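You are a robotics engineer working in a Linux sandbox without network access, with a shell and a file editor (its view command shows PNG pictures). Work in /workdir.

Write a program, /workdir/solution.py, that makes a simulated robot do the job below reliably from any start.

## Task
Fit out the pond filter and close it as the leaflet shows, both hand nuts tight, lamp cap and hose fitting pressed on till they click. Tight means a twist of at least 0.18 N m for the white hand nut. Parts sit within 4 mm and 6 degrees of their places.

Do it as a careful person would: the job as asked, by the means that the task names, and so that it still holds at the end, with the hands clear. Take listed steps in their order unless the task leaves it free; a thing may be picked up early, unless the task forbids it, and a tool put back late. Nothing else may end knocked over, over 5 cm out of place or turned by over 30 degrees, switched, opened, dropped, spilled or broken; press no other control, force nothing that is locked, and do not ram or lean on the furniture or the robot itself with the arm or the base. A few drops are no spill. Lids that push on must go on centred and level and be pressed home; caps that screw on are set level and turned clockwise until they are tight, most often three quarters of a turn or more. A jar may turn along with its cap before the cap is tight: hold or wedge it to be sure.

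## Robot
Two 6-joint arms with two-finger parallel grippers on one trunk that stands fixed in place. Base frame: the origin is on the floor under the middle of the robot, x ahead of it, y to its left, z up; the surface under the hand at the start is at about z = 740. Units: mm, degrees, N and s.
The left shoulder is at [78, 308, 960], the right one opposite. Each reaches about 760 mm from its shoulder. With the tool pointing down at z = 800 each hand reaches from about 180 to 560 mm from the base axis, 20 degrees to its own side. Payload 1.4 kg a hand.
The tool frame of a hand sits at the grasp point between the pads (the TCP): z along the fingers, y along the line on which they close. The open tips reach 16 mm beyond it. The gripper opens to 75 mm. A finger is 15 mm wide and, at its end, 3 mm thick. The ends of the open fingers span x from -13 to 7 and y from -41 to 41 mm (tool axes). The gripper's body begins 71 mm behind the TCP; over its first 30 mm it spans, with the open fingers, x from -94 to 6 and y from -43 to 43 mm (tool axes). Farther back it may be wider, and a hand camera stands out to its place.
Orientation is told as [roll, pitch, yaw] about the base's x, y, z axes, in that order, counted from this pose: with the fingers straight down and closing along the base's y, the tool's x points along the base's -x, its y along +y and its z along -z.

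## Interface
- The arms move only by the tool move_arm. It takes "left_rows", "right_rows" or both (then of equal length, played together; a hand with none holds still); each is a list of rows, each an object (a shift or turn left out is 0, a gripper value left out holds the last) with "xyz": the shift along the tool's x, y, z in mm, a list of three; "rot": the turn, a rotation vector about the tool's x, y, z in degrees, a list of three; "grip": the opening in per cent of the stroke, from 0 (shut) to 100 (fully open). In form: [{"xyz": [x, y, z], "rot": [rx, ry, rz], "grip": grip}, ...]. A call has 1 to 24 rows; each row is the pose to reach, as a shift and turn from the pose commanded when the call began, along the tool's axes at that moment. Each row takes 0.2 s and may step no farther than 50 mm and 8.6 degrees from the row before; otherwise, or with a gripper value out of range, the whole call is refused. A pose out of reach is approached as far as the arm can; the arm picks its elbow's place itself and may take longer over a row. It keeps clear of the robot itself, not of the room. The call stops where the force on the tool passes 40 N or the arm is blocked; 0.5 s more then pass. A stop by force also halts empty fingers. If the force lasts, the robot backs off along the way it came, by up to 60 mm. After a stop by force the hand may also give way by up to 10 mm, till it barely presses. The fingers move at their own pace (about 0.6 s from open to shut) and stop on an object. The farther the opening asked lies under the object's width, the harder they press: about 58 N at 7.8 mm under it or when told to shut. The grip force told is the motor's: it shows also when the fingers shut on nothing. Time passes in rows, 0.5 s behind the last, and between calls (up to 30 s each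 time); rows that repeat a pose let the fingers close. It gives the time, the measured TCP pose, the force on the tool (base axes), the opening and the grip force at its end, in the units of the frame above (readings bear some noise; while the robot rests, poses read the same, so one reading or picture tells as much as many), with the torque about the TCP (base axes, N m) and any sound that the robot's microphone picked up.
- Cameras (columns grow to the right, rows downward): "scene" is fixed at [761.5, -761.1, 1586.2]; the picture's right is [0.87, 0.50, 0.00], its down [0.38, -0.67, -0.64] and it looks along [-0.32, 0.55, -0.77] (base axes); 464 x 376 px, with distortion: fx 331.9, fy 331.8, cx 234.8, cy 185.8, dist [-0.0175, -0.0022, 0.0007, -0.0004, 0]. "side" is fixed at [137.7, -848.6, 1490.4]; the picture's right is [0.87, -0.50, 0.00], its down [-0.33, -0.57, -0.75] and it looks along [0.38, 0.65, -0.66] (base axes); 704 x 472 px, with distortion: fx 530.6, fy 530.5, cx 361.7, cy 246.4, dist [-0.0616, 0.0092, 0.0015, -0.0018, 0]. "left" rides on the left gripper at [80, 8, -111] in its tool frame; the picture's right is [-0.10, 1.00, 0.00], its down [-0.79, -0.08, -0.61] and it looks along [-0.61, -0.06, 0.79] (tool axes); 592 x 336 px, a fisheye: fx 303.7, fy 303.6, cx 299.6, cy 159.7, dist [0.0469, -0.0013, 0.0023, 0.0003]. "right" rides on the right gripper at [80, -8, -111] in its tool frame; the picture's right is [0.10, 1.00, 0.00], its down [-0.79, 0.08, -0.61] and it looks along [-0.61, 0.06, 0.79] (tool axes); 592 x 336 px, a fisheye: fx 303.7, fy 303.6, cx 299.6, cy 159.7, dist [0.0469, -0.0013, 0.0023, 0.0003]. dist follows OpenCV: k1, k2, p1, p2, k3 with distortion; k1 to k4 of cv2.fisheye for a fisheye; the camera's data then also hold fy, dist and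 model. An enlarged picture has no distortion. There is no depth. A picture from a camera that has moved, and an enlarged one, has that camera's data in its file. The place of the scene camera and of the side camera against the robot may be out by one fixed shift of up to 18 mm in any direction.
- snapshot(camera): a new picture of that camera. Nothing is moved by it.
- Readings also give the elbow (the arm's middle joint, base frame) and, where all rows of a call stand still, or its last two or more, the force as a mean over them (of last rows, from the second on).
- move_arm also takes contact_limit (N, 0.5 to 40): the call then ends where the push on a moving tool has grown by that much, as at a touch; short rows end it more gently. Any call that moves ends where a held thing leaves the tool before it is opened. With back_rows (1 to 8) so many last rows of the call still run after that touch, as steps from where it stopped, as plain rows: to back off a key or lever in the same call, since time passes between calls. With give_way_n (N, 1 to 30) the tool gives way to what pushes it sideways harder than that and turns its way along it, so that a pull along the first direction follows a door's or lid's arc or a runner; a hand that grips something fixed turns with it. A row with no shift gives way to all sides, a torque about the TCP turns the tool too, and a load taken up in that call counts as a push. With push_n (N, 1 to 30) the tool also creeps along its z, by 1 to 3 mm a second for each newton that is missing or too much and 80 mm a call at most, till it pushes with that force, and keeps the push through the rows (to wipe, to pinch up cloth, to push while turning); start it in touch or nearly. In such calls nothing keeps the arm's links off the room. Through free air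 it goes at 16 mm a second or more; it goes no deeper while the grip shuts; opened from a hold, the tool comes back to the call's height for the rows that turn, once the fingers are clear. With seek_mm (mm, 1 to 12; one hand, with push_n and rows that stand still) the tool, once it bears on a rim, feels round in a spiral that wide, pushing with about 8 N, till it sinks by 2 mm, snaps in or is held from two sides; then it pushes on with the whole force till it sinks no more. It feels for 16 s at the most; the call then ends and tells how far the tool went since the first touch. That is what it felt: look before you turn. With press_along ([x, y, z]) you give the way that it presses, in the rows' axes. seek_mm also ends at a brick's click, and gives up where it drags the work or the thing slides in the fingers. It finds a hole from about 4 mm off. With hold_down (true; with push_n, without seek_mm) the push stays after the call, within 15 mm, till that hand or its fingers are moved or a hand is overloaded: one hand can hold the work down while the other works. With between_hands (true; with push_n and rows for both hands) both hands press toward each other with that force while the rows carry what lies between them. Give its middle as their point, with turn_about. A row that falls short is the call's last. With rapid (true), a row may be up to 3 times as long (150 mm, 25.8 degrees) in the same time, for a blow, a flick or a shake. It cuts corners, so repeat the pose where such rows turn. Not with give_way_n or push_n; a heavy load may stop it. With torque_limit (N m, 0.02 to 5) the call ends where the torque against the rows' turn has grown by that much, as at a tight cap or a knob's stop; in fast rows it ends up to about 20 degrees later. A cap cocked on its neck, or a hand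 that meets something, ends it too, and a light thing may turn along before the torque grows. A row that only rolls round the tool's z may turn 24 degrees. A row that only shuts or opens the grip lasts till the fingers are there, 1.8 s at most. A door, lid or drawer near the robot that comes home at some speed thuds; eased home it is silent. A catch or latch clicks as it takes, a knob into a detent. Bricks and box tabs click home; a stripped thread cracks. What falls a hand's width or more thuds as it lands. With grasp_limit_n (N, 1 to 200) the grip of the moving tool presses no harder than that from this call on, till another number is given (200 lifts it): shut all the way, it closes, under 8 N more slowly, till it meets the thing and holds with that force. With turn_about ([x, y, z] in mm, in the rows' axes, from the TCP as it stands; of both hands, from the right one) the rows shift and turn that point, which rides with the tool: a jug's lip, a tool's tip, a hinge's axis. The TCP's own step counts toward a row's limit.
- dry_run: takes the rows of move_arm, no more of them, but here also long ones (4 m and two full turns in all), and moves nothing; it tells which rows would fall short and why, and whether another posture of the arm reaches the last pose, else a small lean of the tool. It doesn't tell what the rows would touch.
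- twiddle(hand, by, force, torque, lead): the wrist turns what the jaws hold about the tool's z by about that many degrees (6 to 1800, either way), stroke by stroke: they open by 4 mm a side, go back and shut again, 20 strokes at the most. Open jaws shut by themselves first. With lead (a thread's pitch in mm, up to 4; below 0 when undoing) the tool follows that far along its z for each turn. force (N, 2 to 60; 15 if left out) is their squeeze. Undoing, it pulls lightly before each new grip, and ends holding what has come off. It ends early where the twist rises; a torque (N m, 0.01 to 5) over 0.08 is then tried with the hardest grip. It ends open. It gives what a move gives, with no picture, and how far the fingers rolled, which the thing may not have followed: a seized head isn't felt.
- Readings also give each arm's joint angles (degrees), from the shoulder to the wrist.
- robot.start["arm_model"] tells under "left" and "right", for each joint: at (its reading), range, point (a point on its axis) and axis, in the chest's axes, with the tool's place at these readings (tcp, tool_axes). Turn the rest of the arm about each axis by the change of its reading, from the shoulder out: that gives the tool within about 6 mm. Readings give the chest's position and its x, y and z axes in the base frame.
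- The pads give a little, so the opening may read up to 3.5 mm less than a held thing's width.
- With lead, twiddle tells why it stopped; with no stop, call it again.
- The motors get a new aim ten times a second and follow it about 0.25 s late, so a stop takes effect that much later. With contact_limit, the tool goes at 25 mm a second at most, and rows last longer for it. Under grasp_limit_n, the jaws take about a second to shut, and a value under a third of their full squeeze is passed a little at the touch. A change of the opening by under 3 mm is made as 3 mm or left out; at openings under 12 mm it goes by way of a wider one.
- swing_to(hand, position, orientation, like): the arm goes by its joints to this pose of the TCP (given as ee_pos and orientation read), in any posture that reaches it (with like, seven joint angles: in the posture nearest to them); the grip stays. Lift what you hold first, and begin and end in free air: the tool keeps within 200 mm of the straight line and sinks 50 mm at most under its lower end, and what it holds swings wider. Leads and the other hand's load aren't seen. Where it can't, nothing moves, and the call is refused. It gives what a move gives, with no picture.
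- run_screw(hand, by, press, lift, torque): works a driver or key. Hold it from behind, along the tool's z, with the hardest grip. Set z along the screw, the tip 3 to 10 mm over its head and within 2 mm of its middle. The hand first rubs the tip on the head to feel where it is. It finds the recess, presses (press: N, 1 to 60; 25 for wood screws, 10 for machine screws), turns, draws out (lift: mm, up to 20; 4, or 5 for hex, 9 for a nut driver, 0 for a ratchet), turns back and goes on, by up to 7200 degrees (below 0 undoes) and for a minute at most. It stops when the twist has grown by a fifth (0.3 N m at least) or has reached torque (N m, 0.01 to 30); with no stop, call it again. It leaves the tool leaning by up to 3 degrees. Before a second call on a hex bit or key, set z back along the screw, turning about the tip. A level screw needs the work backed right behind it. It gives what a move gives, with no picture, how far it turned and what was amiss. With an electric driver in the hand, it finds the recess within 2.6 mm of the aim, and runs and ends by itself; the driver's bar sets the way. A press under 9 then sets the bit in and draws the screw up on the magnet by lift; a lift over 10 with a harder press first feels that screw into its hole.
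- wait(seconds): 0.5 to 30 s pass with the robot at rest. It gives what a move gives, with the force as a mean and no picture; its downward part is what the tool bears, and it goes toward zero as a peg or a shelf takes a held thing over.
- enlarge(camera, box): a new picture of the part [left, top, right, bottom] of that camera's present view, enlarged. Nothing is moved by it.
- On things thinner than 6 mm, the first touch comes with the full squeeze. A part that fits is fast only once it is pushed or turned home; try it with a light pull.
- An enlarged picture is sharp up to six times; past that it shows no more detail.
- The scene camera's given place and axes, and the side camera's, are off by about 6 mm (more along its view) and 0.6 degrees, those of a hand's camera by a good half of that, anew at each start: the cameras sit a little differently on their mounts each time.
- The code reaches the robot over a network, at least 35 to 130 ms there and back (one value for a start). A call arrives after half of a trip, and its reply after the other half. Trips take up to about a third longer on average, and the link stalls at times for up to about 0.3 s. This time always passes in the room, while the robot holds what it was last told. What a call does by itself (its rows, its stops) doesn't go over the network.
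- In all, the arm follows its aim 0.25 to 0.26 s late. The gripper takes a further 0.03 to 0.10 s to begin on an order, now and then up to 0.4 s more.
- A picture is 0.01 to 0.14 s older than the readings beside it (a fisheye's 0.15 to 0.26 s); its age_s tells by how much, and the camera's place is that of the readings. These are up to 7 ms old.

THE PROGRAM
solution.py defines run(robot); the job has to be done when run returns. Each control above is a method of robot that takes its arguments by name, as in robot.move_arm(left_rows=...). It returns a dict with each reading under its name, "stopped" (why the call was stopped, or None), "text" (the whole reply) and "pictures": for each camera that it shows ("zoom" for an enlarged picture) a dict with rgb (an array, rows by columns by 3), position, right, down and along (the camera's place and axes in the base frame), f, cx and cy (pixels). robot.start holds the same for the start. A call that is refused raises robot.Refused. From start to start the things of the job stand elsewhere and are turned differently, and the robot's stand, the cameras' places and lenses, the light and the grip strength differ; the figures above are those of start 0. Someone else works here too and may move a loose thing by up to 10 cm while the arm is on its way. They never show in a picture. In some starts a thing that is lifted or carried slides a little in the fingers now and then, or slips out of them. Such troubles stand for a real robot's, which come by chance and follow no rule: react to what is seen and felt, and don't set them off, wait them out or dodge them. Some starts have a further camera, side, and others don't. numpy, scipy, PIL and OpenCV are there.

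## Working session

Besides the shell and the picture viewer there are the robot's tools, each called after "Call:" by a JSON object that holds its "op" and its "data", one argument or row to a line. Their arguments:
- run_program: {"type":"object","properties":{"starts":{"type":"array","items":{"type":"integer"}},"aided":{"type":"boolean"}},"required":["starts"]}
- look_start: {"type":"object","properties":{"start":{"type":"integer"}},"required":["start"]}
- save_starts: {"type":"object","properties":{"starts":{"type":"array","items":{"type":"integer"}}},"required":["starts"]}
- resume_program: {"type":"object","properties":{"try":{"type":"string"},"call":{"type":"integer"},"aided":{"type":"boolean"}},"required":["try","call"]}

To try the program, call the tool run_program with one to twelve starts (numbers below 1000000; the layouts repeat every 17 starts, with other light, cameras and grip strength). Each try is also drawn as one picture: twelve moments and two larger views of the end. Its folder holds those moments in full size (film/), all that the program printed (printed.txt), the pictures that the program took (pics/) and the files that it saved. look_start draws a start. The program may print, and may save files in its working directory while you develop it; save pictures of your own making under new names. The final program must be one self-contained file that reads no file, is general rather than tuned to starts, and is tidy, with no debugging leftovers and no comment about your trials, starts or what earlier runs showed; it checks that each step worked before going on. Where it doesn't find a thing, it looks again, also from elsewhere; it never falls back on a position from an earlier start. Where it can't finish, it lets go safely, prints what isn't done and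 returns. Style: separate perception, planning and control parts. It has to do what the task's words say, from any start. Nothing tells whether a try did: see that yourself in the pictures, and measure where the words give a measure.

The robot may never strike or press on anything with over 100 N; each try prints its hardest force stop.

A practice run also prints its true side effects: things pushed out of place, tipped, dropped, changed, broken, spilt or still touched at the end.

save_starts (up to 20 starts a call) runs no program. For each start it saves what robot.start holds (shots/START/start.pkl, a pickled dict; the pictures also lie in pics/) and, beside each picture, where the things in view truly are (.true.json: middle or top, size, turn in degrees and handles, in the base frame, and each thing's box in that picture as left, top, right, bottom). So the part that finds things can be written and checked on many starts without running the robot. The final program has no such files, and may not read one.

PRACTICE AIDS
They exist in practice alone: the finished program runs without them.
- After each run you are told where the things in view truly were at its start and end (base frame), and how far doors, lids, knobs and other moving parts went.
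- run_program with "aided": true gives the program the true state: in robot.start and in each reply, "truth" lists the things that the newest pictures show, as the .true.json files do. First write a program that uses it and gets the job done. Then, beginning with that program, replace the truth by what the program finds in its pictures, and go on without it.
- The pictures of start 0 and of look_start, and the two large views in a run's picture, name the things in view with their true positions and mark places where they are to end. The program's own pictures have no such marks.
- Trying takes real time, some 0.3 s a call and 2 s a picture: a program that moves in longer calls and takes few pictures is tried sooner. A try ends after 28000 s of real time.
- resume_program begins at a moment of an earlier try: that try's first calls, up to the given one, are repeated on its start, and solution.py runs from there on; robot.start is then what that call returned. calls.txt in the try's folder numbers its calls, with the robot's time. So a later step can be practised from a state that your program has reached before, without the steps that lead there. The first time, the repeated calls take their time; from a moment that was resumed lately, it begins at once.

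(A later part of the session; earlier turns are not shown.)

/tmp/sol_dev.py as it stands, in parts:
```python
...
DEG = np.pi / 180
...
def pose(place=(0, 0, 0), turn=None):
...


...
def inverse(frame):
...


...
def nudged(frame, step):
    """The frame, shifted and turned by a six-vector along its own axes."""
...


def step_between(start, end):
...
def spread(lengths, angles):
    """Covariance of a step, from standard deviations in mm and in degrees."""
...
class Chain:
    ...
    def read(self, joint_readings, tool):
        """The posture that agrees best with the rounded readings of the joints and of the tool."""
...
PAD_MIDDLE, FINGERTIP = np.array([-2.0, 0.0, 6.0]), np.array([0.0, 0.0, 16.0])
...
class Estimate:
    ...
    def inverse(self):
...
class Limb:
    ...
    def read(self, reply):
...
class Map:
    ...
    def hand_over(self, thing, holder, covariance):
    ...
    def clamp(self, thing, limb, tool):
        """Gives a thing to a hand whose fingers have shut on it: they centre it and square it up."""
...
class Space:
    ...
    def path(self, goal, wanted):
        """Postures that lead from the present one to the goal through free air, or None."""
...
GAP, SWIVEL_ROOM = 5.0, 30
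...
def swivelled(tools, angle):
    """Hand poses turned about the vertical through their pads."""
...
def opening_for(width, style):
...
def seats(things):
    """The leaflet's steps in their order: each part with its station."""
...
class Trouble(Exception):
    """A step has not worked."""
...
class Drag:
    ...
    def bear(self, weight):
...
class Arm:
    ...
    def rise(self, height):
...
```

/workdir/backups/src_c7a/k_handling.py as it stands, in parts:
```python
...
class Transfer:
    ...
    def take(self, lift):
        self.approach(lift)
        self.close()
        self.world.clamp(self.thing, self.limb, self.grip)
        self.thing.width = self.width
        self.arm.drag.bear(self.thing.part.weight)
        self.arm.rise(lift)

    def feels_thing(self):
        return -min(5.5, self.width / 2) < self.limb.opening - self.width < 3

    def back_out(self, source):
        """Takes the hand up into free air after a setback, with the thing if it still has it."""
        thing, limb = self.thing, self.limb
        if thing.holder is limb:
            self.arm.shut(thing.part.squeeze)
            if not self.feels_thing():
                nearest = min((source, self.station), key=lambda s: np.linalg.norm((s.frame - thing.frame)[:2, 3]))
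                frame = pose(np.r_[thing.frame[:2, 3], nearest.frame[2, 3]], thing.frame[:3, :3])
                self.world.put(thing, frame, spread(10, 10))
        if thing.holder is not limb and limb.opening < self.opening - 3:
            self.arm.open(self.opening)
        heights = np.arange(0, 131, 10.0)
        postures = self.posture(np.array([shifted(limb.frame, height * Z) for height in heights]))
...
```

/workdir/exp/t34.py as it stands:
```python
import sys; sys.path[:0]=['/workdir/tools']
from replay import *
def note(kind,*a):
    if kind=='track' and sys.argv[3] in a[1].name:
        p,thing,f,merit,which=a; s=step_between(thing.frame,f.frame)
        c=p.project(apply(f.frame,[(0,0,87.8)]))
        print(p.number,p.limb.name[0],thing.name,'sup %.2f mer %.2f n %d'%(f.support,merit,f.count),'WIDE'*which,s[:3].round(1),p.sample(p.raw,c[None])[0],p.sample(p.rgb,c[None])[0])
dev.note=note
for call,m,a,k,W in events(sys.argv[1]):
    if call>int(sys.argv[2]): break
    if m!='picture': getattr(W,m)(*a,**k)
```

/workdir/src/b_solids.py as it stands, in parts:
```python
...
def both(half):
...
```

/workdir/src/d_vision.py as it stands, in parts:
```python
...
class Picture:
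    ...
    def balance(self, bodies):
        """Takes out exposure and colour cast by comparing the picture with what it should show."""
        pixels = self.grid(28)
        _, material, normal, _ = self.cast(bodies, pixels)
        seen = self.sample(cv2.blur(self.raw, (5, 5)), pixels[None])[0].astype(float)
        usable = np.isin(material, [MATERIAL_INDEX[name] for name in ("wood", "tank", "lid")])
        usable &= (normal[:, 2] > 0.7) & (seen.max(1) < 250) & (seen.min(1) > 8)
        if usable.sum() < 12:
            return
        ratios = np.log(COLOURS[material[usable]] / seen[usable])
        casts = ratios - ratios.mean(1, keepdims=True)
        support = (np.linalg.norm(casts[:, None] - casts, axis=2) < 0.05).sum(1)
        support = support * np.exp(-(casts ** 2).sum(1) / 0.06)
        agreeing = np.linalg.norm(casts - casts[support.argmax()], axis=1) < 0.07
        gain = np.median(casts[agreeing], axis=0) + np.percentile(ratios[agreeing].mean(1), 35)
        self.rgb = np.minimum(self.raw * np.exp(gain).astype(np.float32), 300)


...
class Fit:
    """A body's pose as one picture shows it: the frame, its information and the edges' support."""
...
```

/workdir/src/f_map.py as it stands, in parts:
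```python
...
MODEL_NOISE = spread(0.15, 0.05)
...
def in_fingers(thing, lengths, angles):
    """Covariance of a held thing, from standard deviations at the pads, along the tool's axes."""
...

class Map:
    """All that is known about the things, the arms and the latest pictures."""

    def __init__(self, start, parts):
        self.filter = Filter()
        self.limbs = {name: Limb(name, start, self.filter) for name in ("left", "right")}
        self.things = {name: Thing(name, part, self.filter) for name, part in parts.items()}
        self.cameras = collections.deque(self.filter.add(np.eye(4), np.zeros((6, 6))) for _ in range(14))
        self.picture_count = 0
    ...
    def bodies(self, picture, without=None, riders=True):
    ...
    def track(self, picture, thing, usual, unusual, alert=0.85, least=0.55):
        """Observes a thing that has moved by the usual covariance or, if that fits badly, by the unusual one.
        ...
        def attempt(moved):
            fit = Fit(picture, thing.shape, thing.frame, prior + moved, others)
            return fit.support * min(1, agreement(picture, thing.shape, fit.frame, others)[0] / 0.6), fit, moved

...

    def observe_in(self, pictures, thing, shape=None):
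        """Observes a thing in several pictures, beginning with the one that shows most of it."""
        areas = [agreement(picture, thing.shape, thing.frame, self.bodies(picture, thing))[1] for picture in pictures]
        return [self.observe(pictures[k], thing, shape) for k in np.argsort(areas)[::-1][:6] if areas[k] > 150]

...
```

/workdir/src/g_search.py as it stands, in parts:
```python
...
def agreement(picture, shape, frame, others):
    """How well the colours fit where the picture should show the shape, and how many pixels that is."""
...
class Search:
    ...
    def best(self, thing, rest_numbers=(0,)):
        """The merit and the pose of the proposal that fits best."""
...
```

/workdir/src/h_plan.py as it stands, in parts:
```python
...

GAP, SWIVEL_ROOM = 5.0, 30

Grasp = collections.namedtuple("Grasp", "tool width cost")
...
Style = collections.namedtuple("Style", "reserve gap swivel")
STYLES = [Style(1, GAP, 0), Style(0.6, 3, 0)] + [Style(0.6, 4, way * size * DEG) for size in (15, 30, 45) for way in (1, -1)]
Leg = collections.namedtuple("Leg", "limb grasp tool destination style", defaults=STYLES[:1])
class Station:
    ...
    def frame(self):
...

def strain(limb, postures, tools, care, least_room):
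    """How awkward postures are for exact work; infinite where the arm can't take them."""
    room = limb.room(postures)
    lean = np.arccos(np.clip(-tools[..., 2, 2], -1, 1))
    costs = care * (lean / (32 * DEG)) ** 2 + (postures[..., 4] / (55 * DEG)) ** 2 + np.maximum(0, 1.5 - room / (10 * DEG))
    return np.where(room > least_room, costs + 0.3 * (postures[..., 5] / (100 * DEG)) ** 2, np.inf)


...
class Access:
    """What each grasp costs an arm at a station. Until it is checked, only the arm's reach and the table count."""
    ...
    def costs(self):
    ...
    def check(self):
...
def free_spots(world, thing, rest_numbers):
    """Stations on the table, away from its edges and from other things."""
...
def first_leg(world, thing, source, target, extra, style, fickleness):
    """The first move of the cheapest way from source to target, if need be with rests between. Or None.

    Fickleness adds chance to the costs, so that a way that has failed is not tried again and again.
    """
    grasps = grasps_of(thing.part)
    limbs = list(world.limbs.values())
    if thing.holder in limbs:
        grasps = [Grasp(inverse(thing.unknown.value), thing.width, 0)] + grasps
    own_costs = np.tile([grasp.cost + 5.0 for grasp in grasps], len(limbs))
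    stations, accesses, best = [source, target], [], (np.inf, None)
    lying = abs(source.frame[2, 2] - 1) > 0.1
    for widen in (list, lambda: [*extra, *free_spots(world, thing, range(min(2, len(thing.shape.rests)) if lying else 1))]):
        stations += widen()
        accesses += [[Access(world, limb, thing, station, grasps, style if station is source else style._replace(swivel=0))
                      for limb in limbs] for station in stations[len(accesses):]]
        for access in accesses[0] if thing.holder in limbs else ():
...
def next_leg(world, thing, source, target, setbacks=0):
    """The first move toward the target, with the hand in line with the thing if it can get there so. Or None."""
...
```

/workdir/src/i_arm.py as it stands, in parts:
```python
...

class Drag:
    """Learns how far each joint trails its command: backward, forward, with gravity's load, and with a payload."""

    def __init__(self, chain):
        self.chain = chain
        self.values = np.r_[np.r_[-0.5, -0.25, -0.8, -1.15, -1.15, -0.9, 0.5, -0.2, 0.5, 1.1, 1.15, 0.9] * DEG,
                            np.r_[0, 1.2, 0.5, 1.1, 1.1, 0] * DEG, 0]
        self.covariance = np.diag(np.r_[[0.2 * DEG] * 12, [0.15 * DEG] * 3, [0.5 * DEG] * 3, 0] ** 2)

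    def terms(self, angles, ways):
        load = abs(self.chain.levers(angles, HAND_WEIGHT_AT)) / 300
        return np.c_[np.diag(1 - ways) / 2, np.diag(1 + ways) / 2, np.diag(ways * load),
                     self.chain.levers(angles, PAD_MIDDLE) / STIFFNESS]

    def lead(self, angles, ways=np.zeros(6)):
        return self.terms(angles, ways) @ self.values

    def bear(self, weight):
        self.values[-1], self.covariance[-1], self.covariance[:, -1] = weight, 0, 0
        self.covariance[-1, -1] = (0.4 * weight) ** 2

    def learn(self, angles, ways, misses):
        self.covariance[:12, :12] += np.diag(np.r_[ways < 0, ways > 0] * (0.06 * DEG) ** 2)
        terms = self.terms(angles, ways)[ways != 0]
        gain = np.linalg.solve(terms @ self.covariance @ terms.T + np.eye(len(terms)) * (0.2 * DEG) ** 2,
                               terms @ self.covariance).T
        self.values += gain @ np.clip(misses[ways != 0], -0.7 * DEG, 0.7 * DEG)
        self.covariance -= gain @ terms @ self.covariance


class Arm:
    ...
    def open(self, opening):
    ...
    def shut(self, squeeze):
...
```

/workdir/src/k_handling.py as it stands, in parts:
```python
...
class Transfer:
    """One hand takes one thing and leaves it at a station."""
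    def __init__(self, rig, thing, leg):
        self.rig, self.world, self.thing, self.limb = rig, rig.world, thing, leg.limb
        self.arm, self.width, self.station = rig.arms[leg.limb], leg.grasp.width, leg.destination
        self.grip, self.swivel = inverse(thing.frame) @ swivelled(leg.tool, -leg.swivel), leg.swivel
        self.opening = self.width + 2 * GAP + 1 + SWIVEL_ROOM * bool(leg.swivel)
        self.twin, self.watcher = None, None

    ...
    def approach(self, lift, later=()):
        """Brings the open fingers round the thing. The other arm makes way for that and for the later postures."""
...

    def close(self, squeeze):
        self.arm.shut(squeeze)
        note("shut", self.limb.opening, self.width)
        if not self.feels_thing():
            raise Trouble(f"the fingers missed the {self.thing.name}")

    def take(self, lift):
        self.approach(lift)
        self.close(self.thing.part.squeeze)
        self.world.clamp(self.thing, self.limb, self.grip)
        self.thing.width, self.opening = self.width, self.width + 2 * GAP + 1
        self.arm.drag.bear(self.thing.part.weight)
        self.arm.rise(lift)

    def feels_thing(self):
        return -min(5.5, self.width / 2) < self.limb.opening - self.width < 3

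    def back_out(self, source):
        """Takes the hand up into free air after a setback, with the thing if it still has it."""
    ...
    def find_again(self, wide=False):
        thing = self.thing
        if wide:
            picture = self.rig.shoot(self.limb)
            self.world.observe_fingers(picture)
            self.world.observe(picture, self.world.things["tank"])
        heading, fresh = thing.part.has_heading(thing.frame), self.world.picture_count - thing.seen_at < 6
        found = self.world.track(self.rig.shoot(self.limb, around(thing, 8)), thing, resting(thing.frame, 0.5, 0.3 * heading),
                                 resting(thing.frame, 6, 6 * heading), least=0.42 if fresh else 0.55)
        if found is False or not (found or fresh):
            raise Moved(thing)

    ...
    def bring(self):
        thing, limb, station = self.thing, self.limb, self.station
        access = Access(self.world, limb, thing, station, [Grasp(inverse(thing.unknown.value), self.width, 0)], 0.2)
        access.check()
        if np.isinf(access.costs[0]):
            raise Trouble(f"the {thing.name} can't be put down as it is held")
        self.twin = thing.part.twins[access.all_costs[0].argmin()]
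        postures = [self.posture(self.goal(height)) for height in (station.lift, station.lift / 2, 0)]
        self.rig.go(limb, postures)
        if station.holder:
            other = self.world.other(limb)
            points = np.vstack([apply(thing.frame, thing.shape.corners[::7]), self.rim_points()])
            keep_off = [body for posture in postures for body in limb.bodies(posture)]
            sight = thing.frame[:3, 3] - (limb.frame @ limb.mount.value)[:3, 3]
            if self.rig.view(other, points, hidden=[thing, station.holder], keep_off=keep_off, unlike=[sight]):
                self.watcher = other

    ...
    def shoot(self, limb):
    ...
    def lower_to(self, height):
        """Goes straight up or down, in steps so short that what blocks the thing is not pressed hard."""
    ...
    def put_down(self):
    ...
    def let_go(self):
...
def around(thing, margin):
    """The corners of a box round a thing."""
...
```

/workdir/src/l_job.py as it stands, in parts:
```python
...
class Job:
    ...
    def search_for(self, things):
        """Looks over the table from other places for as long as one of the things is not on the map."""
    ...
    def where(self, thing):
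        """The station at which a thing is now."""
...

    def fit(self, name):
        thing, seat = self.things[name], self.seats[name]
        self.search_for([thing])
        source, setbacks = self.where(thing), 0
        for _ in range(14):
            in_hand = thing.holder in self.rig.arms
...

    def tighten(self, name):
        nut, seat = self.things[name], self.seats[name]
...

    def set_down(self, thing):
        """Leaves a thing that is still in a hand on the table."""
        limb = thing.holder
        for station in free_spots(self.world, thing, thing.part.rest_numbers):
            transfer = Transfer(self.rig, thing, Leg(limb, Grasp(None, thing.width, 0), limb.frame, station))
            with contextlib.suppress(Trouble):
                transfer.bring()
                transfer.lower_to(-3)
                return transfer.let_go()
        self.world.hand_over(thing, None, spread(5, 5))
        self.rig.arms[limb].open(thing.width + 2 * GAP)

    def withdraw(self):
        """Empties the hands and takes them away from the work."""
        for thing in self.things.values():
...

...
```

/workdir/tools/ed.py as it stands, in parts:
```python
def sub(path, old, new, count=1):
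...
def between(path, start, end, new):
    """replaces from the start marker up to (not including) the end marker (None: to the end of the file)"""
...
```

```bash
cd /workdir && cp backups/src_c8a/d_vision.py backups/src_c8a/g_search.py src/ && python - <<'EOF'
import sys; sys.path.insert(0,'tools')
from ed import *
sub('d_vision.py','''        self.rgb = np.minimum(self.raw * np.exp(gain).astype(np.float32), 300)''','''        self.rgb = self.raw * np.exp(gain).astype(np.float32)
        self.rgb *= 300 / np.maximum(self.rgb.max(2, keepdims=True), 300)''')
sub('f_map.py','''    def observe_in(self, pictures''','''    def relocate(self, picture, thing, guesses, covariance):
        """Moves a thing on the map to the guess that a picture bears out best. Tells whether one is borne out."""
        others = self.bodies(picture, thing)
        fits = [Fit(picture, thing.shape, guess, covariance + MODEL_NOISE, others) for guess in guesses]
        merits = [merit_of(picture, thing.shape, fit, others) * min(1, fit.count / 60) for fit in fits]
        note("relocate", np.round(merits, 2), step_between(thing.frame, fits[np.argmax(merits)].frame))
        if max(merits) < 0.58:
            return False
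        thing.unknown.value = thing.unknown.value @ inverse(thing.frame) @ fits[np.argmax(merits)].frame
        return bool(self.track(picture, thing, covariance, None))

    def observe_in(self, pictures''')
sub('f_map.py','''            return fit.support * min(1, agreement(picture, thing.shape, fit.frame, others)[0] / 0.6), fit, moved''','''            return merit_of(picture, thing.shape, fit, others), fit, moved''')
sub('f_map.py','''class Map:''','''def merit_of(picture, shape, fit, others):
    """The support of a fit's edges, less if the colours between them are wrong."""
    return fit.support * min(1, agreement(picture, shape, fit.frame, others)[0] / 0.6)


class Map:''')
sub('k_handling.py','''        self.grip, self.swivel = inverse(thing.frame) @ swivelled(leg.tool, -leg.swivel), leg.swivel
        self.opening = self.width + 2 * GAP + 1 + SWIVEL_ROOM * bool(leg.swivel)
''','''        self.swivel, self.opening = leg.style.swivel, opening_for(self.width, leg.style) + 1
        self.grip = inverse(thing.frame) @ swivelled(leg.tool, -self.swivel)
''')
sub('k_handling.py','''        self.thing.width, self.opening = self.width, self.width + 2 * GAP + 1
        self.arm.drag.bear(self.thing.part.weight)
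        self.arm.rise(lift)

    def feels_thing(self):
        return -min(5.5, self.width / 2) < self.limb.opening - self.width < 3
''','''        self.thing.width = self.width
        self.arm.drag.bear(self.thing.part.weight)
        self.arm.rise(lift)
        if self.swivel and not self.find_in_hand():
            raise Trouble(f"the {self.thing.name} can't be seen in the hand")

    def feels_thing(self):
        """Tells whether the shut fingers stand about as far apart as the thing is wide. Askew, it may be wider."""
        return -min(5.5, self.width / 2) < self.limb.opening - self.width < 3

    def find_in_hand(self):
        """Looks for a held thing that may have turned or slid far in the fingers."""
        thing, pads = self.thing, self.limb.frame @ pose(PAD_MIDDLE)
        steps = [np.r_[0, 0, 0, axis * size * DEG] for axis in (X, Y, Z, pads[2, :3]) for size in (-42, -28, -14, 14, 28, 42)]
        steps += [np.r_[axis * size, 0, 0, 0] for axis in (X, Z) for size in (-14, -7, 7, 14)]
        guesses = [thing.frame] + [nudged(pads, step) @ inverse(pads) @ thing.frame for step in steps]
        picture = self.rig.shoot(self.limb, around(thing, 15))
        return self.world.relocate(picture, thing, guesses, in_fingers(thing, (3, 1, 3), 6))
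''')
EOF
grep -n "GAP" src/k_*.py src/l_job.py; python exp/t34.py 030_start28 50 yellow
```

```text
src/l_job.py:109:        self.rig.arms[limb].open(thing.width + 2 * GAP)
27 l yellow divider sup 0.99 mer 0.99 n 193  [-0.6  0.7  2. ] [[183 159  68]] [[300.   262.21 118.32]]
36 l yellow divider sup 0.70 mer 0.70 n 203  [-3.4  0.4  0.6] [[202 177  77]] [[300.   263.65 120.03]]
44 l yellow divider sup 0.93 mer 0.93 n 202  [-1.6  0.9  0.5] [[194 169  76]] [[300.   263.33 124.08]]
46 l yellow divider sup 0.84 mer 0.84 n 203  [-0.7  0.5  0.6] [[143 124  57]] [[250.87 219.64 106.96]]
48 l yellow divider sup 0.75 mer 0.75 n 266  [-0.9 -0.6 -0.1] [[53 48 32]] [[92.95 84.67 60.4 ]]
```

```bash
cd /workdir && python - <<'EOF'
import sys; sys.path.insert(0,'tools')
from ed import *
sub('h_plan.py','GAP, SWIVEL_ROOM = 5.0, 30','GAP, LEAST_GAP, SWIVEL_ROOM = 5, 3, 30')
sub('h_plan.py','''STYLES = [Style(1, GAP, 0), Style(0.6, 3, 0)] + [Style(0.6, 4, way * size * DEG) for size in (15, 30, 45) for way in (1, -1)]''',
'''STYLES = [Style(1, GAP, 0), Style(0.6, LEAST_GAP, 0)]
STYLES += [Style(0.6, 4, swivel * DEG) for size in (15, 30, 45) for swivel in both(size)]''')
sub('k_handling.py','''        self.swivel, self.opening = leg.style.swivel, opening_for(self.width, leg.style) + 1
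''','''        self.gap, self.swivel, self.opening = leg.style.gap, leg.style.swivel, opening_for(self.width, leg.style) + 1
''')
between('k_handling.py','    def close(self, squeeze):','    def find_in_hand(','''    def close(self, squeeze):
        self.arm.shut(squeeze)
        note("shut", self.limb.opening, self.width)
        if not -min(5.5, self.width / 2) < self.limb.opening - self.width < 3 + SWIVEL_ROOM * abs(self.swivel):
            raise Trouble(f"the fingers missed the {self.thing.name}")

    def take(self, lift):
        self.approach(lift)
        self.close(self.thing.part.squeeze)
        self.world.clamp(self.thing, self.limb, self.grip)
        self.thing.width = max(self.width, round(self.limb.opening))
        self.arm.drag.bear(self.thing.part.weight)
        self.arm.rise(lift)
        if self.swivel and not self.find_in_hand():
            raise Unseen(self.thing)

''')
sub('k_handling.py','''            if not self.feels_thing():
                nearest''','''            if limb.opening < 0.42 * thing.width:
                nearest''')
sub('k_handling.py','''        access = Access(self.world, limb, thing, station, [Grasp(inverse(thing.unknown.value), self.width, 0)], 0.2)
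        access.check()
        if np.isinf(access.costs[0]):
            raise Trouble(f"the {thing.name} can't be put down as it is held")
        self.twin = thing.part.twins[access.all_costs[0].argmin()]
''','''        for style in (Style(0.2, self.gap, 0), Style(0.2, LEAST_GAP, 0)):
            access = Access(self.world, limb, thing, station, [grasp_on(thing)], style)
            access.check()
            if np.isfinite(access.costs[0]):
                break
        else:
            raise Trouble(f"the {thing.name} can't be put down as it is held")
        self.twin, self.opening = thing.part.twins[access.all_costs[0].argmin()], opening_for(thing.width, style) + 1
''')
sub('k_handling.py','''            raise Trouble(f"the {self.thing.name} can't be seen in the hand")
        self.arm.clicked''','''            raise Unseen(self.thing)
        self.arm.clicked''')
sub('k_handling.py','least=0.42 if fresh else 0.55)','least=0.42 if fresh else 0.48)')
sub('h_plan.py','''        grasps = [Grasp(inverse(thing.unknown.value), thing.width, 0)] + grasps''','''        grasps = [grasp_on(thing)] + grasps''')
sub('h_plan.py','''def strain(''','''def grasp_on(thing):
    """The grasp in which a thing is held now."""
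    return Grasp(inverse(thing.unknown.value), thing.width, 0)


def strain(''')
sub('i_arm.py','''class Drag:''','''class Unseen(Trouble):
    """A thing does not sit in the fingers as the map has it."""

    def __init__(self, thing):
        super().__init__(f"the {thing.name} can't be seen in the hand")


class Drag:''')
between('l_job.py','    def fit(self, name):','    def tighten(','''    def plan(self, thing, setbacks):
        """The next move of a thing toward its seat. If there seems to be none, it is put down and looked at anew."""
        seat = self.seats[thing.name]
        leg = next_leg(self.world, thing, self.where(thing), seat, setbacks)
        if leg is None:
            if thing.holder in self.rig.arms:
                self.set_down(thing)
            self.find_again(thing, [self.where(thing)] if thing.holder else [])
            leg = next_leg(self.world, thing, self.where(thing), seat, setbacks)
        if leg is None:
            raise Trouble(f"the {thing.name} is out of reach")
        note("leg", thing.route, leg.style)
        return leg

    def recover(self, transfer, source, trouble):
        """Gets the hand free after a setback, and finds out where things are now."""
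        thing = transfer.thing
        transfer.back_out(source)
        if isinstance(trouble, Moved) and trouble.thing is not thing:
            self.find_again(trouble.thing)
        if isinstance(trouble, Unseen) and thing.holder is transfer.limb and not transfer.find_in_hand():
            self.set_down(thing)
        if thing.holder is not transfer.limb:
            self.find_again(thing, [station for station in (source, transfer.station) if station.holder])

    def fit(self, name):
        thing, seat = self.things[name], self.seats[name]
        self.search_for([thing])
        source, setbacks = self.where(thing), 0
        for _ in range(16):
            transfer = Transfer(self.rig, thing, self.plan(thing, setbacks))
            try:
                if thing.holder is not transfer.limb:
                    source = self.where(thing)
                    transfer.take(source.lift)
                transfer.bring()
                transfer.put_down()
                transfer.let_go()
                transfer.check()
                if transfer.station is seat:
                    return
            except Trouble as trouble:
                note("trouble", trouble)
                setbacks += 1
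                self.recover(transfer, source, trouble)
        raise Trouble(f"the {name} could not be fitted")

''')
between('l_job.py','    def set_down(','    def withdraw(','''    def set_down(self, thing):
        """Leaves a thing that is still in a hand on the table, turned about as it is now."""
        limb, rests = thing.holder, thing.shape.rests
        for number in sorted(thing.part.rest_numbers, key=lambda k: -rests[k][2, :3] @ thing.frame[2, :3]):
            for station in free_spots(self.world, thing, [number]):
                transfer = Transfer(self.rig, thing, Leg(limb, grasp_on(thing), limb.frame, station))
                with contextlib.suppress(Trouble):
                    transfer.bring()
                    transfer.lower_to(-3)
                    return transfer.let_go()
        self.world.hand_over(thing, None, spread(5, 5))
        self.rig.arms[limb].open(thing.width + 2 * GAP)

''')
EOF
tools/build.sh tools/hooks.py; sed -n 95,156p src/b_solids.py; cat src/e_filter.py | sed -n 60,146p
```

```text
        local = apply(inverse(self.frame), points)
        out = np.hypot(local[..., 0], local[..., 1]) - self.radii.max()
        up = np.maximum(self.zs[0] - local[..., 2], local[..., 2] - self.zs[1])
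        return np.hypot(np.maximum(out, 0), np.maximum(up, 0)) + np.minimum(np.maximum(out, up), 0)


class Shape:
    """Solids that move as one. Marks are seen, like print or the mouth of a hole, but not felt."""

    def __init__(self, solids, marks=()):
        self.solids, self.marks = list(solids), list(marks)
        self.seen = self.solids + self.marks
        self.corners = np.vstack([solid.corners for solid in self.solids])
        self.low, self.high = self.corners.min(0), self.corners.max(0)
        self.centre = (self.low + self.high) / 2
        self.radius = np.linalg.norm(self.corners - self.centre, axis=1).max()

    def edges(self, eye):
        return np.vstack([line for solid in self.seen if solid.sharp for line in solid.edges(eye)])

    def distance(self, points):
        return np.min([solid.distance(points) for solid in self.solids], axis=0)

    def joined(self, other, frame):
        return Shape(self.solids + [solid.moved(frame) for solid in other.solids],
                     self.marks + [mark.moved(frame) for mark in other.marks])

    def cloud(self):
        """Points spread over its surface."""
        axes = [np.linspace(low, high, int((high - low) / 16) + 2) for low, high in zip(self.low, self.high)]
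        points = np.stack(np.meshgrid(*axes), -1).reshape(-1, 3)
        corners = np.vstack([solid.corners[::3 if len(solid.corners) > 8 else 1] for solid in self.solids])
        return np.vstack([points[abs(self.distance(points)) < 2], corners])

    def weight_centre(self):
        return np.average([solid.centre for solid in self.solids], axis=0, weights=[s.volume for s in self.solids])

    def rests(self):
        """The poses, standing first, in which it can lie on a top when it is tipped about its y."""
        profile, centre = self.corners[:, ::2], self.weight_centre[::2]
        hull, result = ConvexHull(profile), [np.eye(4)]
        for ends, (x, z, offset) in sorted(zip(hull.simplices, hull.equations), key=lambda side: side[1][1]):
            along = (profile[ends] - centre) @ [z, -x]
            if x > -1e-6 and z > -0.5 and min(along.max(), -along.min()) > max(2, -0.1 * (centre @ [x, z] + offset)):
                result.append(pose(-offset * Z, rotation(Y * np.arctan2(x, -z))))
        return result


def at(x, y=0.0):
    return pose((x, y, 0))


def both(half):
    return -half, half


def mouth(radius, z, frame=np.eye(4)):
    return Round(radius, (z - 0.05, z + 0.05), "any", frame)

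        self.covariance[:, span] *= share

    def assign(self, unknown, estimate):
        shared, own = estimate.slopes @ self.covariance, self.doubt(estimate)
        self.covariance[unknown.span], self.covariance[:, unknown.span] = shared, shared.T
        self.covariance[unknown.span, unknown.span] = own
        unknown.value = estimate.frame

    def update(self, estimate, information, gradient, noise):
        """Takes in a fit of the estimate that was made with its doubt and this noise as the prior."""
        shared = estimate.slopes @ self.covariance
        weight = np.linalg.solve(np.eye(6) + information @ (shared @ estimate.slopes.T + noise), information)
        self.covariance -= shared.T @ (weight + weight.T) @ shared / 2
        for unknown in self.unknowns:
            unknown.correct(gradient @ shared)


class Limb:
    """Where an arm truly is: its readings, corrected for each joint's offset, sag, play and drift."""

    DRIFT = 0.2 * DEG
    SAG = np.array([0, -0.4, 0, -1, -2, 0]) * DEG

    def __init__(self, name, start, kalman):
        self.name, self.filter = name, kalman
        self.chain = Chain(start["arm_model"][name], np.round(start["chest position"]))
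        self.angles, self.play = None, np.zeros(6)
        deviations = np.r_[[2.0] * 6, (0, 0.5, 0.5, 0.8, 1, 1), [0.1] * 6, [self.DRIFT / DEG] * 6] * DEG
        self.errors = kalman.add(np.r_[np.zeros(6), self.SAG, np.zeros(12)], np.diag(deviations ** 2))
        self.read(start)
        told = inverse(self.chain.tool(self.angles)) @ Picture(start["pictures"][name]).told
        self.mount = kalman.add(told, spread(3, 0.3))

    def read(self, reply):
        turn = Rotation.from_euler("xyz", reply[self.name + "_orientation"], degrees=True).as_matrix()
        told = pose(reply[self.name + "_ee_pos"], turn @ FINGERS_DOWN)
        self.readings, self.opening = list(reply[self.name + "_joint angles"]), reply[self.name + "_gripper_width"]
        self.move_to(self.chain.read(self.readings, told))

    def move_to(self, angles):
        if self.angles is not None:
            travel = angles - self.angles
            self.play = np.clip(self.play + travel / (0.15 * DEG), -1, 1)
            self.shake(np.exp(-(np.linalg.norm(travel) / (40 * DEG)) ** 0.6))
        self.angles = angles

    def shake(self, kept=0.3):
        """Forgets some of the drift, as after a move or a push."""
        drift = slice(self.errors.span.stop - 6, self.errors.span.stop)
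        self.errors.value[-6:] *= kept
        self.filter.fade(drift, kept)
        self.filter.loosen(drift, np.eye(6) * self.DRIFT ** 2 * (1 - kept ** 2))

    def error_terms(self, angles):
        load = self.chain.levers(angles, HAND_WEIGHT_AT) / 300
        return np.hstack([np.eye(6), np.diag(load), np.diag(self.play), np.eye(6)])

    def true_angles(self, readings=None):
        readings = self.angles if readings is None else readings
        return readings + self.error_terms(readings) @ self.errors.value

    def readings_for(self, angles):
        guess = angles - self.errors.value[:6]
        return angles - self.error_terms(guess) @ self.errors.value

    def room(self, postures):
        return self.chain.room(postures - self.errors.value[:6])

    def within_limits(self, postures):
        offset = self.true_angles() - self.angles
        offset[2] = 0
        return np.clip(postures, self.chain.limits[:, 0] + offset, self.chain.limits[:, 1] + offset)

    def estimate(self):
        angles = self.true_angles()
        result = Estimate(self.chain.tool(angles))
        result.slopes[:, self.errors.span] = self.chain.jacobian(angles) @ self.error_terms(self.angles)
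        return result

    @property
    def frame(self):
        return self.chain.tool(self.true_angles())

    def bodies(self, posture=None):
        frames = self.chain.frames(self.true_angles() if posture is None else posture)
        return [(hand_shape(round(self.opening * 2) / 2), frames[6])] + [(LINK_SHAPES[k], frames[k]) for k in LINK_SHAPES]
```

```bash
cd /workdir && cat > tools/ok.sh <<'EOF'
#!/bin/bash
# clicks, last twist readings and final heights
for d in runs/$1_start*; do python3 - $d <<'PY'
import sys,re
L=open(sys.argv[1]+'/log.txt').read().split('\n'); cur=''; out=[]; last=None
for i,l in enumerate(L):
    if 'BEGIN' in l: cur=l.split('BEGIN ')[1].split(' cpu')[0]
    if ' reply ' in l:
        m=re.search(r'reply (.*)',l).group(1)
        if 'torque' in m and 'nut' in cur: continue
        out.append('%s[%s]:%s'%(l.split()[0],cur,re.sub(r"None |\[|\]|'",'',m)[:50]))
    if ' twist ' in l and ' twist ' not in L[i+1]: out.append('[%s] twist %s'%(cur,' '.join(l.split()[3:])))
    if ' left nut' in l and 'turned' in ''.join(L[i-12:i]): out.append('z'+re.search(r'\[(.*?)\]',l).group(1).split()[-1])
    if ' wake False' in l: out.append('WAKEFAIL')
print(sys.argv[1][5:],' | '.join(out))
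PY
done
EOF
chmod +x tools/ok.sh; tools/ok.sh 030; grep -h " shut " runs/030_start*/log.txt | awk '{w=$5; if(!(w in a)||$4<a[w])a[w]=$4; if($4>b[w])b[w]=$4} END{for(w in a)print w,a[w],b[w]}'
```

```text
030_start23 [nut 1] twist 9.0 6.53 455.85 | z2.1 | [nut 2] twist 16.5 14.19 461.41 | z3.5 | 1104[hose fitting]:heard: snap | 1139[lamp cap]:heard: snap
030_start24 [nut 1] twist 6.0 3.46 456.95 | z1.7 | [nut 2] twist 13.5 10.62 489.61 | z3.6 | 1152[hose fitting]:heard: snap | 1190[lamp cap]:heard: snap
030_start25 
030_start26 [nut 1] twist 25.5 25.16 100.33 | [nut 1] twist 4.5 2.08 457.56 | z2.2 | [nut 2] twist 6.0 4.5 472.04 | z2.4 | 1255[hose fitting]:heard: snap | 1290[lamp cap]:heard: snap
030_start27 [nut 1] twist 25.5 25.18 110.02 | [nut 1] twist 4.5 2.0 499.48 | z1.7 | [nut 2] twist 25.5 -334.88 43.85 | [nut 2] twist 6.0 3.17 461.78 | z3.8
030_start28 [nut 1] twist 25.5 25.61 77.87 | [nut 1] twist 6.0 3.49 456.67 | z1.9 | [nut 2] twist 19.5 16.5 494.24 | z2.7 | 1156[hose fitting]:heard: snap | 1193[lamp cap]:heard: snap
030_start29 [nut 1] twist 13.5 10.47 487.72 | z1.8 | [nut 2] twist 7.5 5.1 471.9 | z2.4
030_start30 [nut 1] twist 4.5 1.45 562.91 | z1.6 | [nut 2] twist 25.5 -334.66 86.44 | [nut 2] twist 7.5 4.77 458.68 | z3.4 | 1156[hose fitting]:heard: snap | 1191[lamp cap]:heard: snap
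030_start31 [nut 1] twist 3.0 0.65 473.31 | z1.4 | [nut 2] twist 10.5 7.79 452.25 | z3.1
4 3.0 3.4
10 9.1 9.5
15 13.7 15.8
16 14.9 15.4
23 19.6 20.1
24 22.8 23.2
30 26.7 29.1
34 31.2 32.3
40 38.8 39.4
```

```bash
cd /workdir && cat dev.json && python exp/t30.py 030_start25/state_263.pkl "blue pad" | tail -1 && python -m pyflakes solution.py 2>/dev/null | head; cp -r src backups/src_c8b
```

```text
{}
([('left', array([515.,  -5., 746.]), 37)], np.float64(13.4)) Style(reserve=0.6, gap=3, swivel=0) 0.6731548309326172
```

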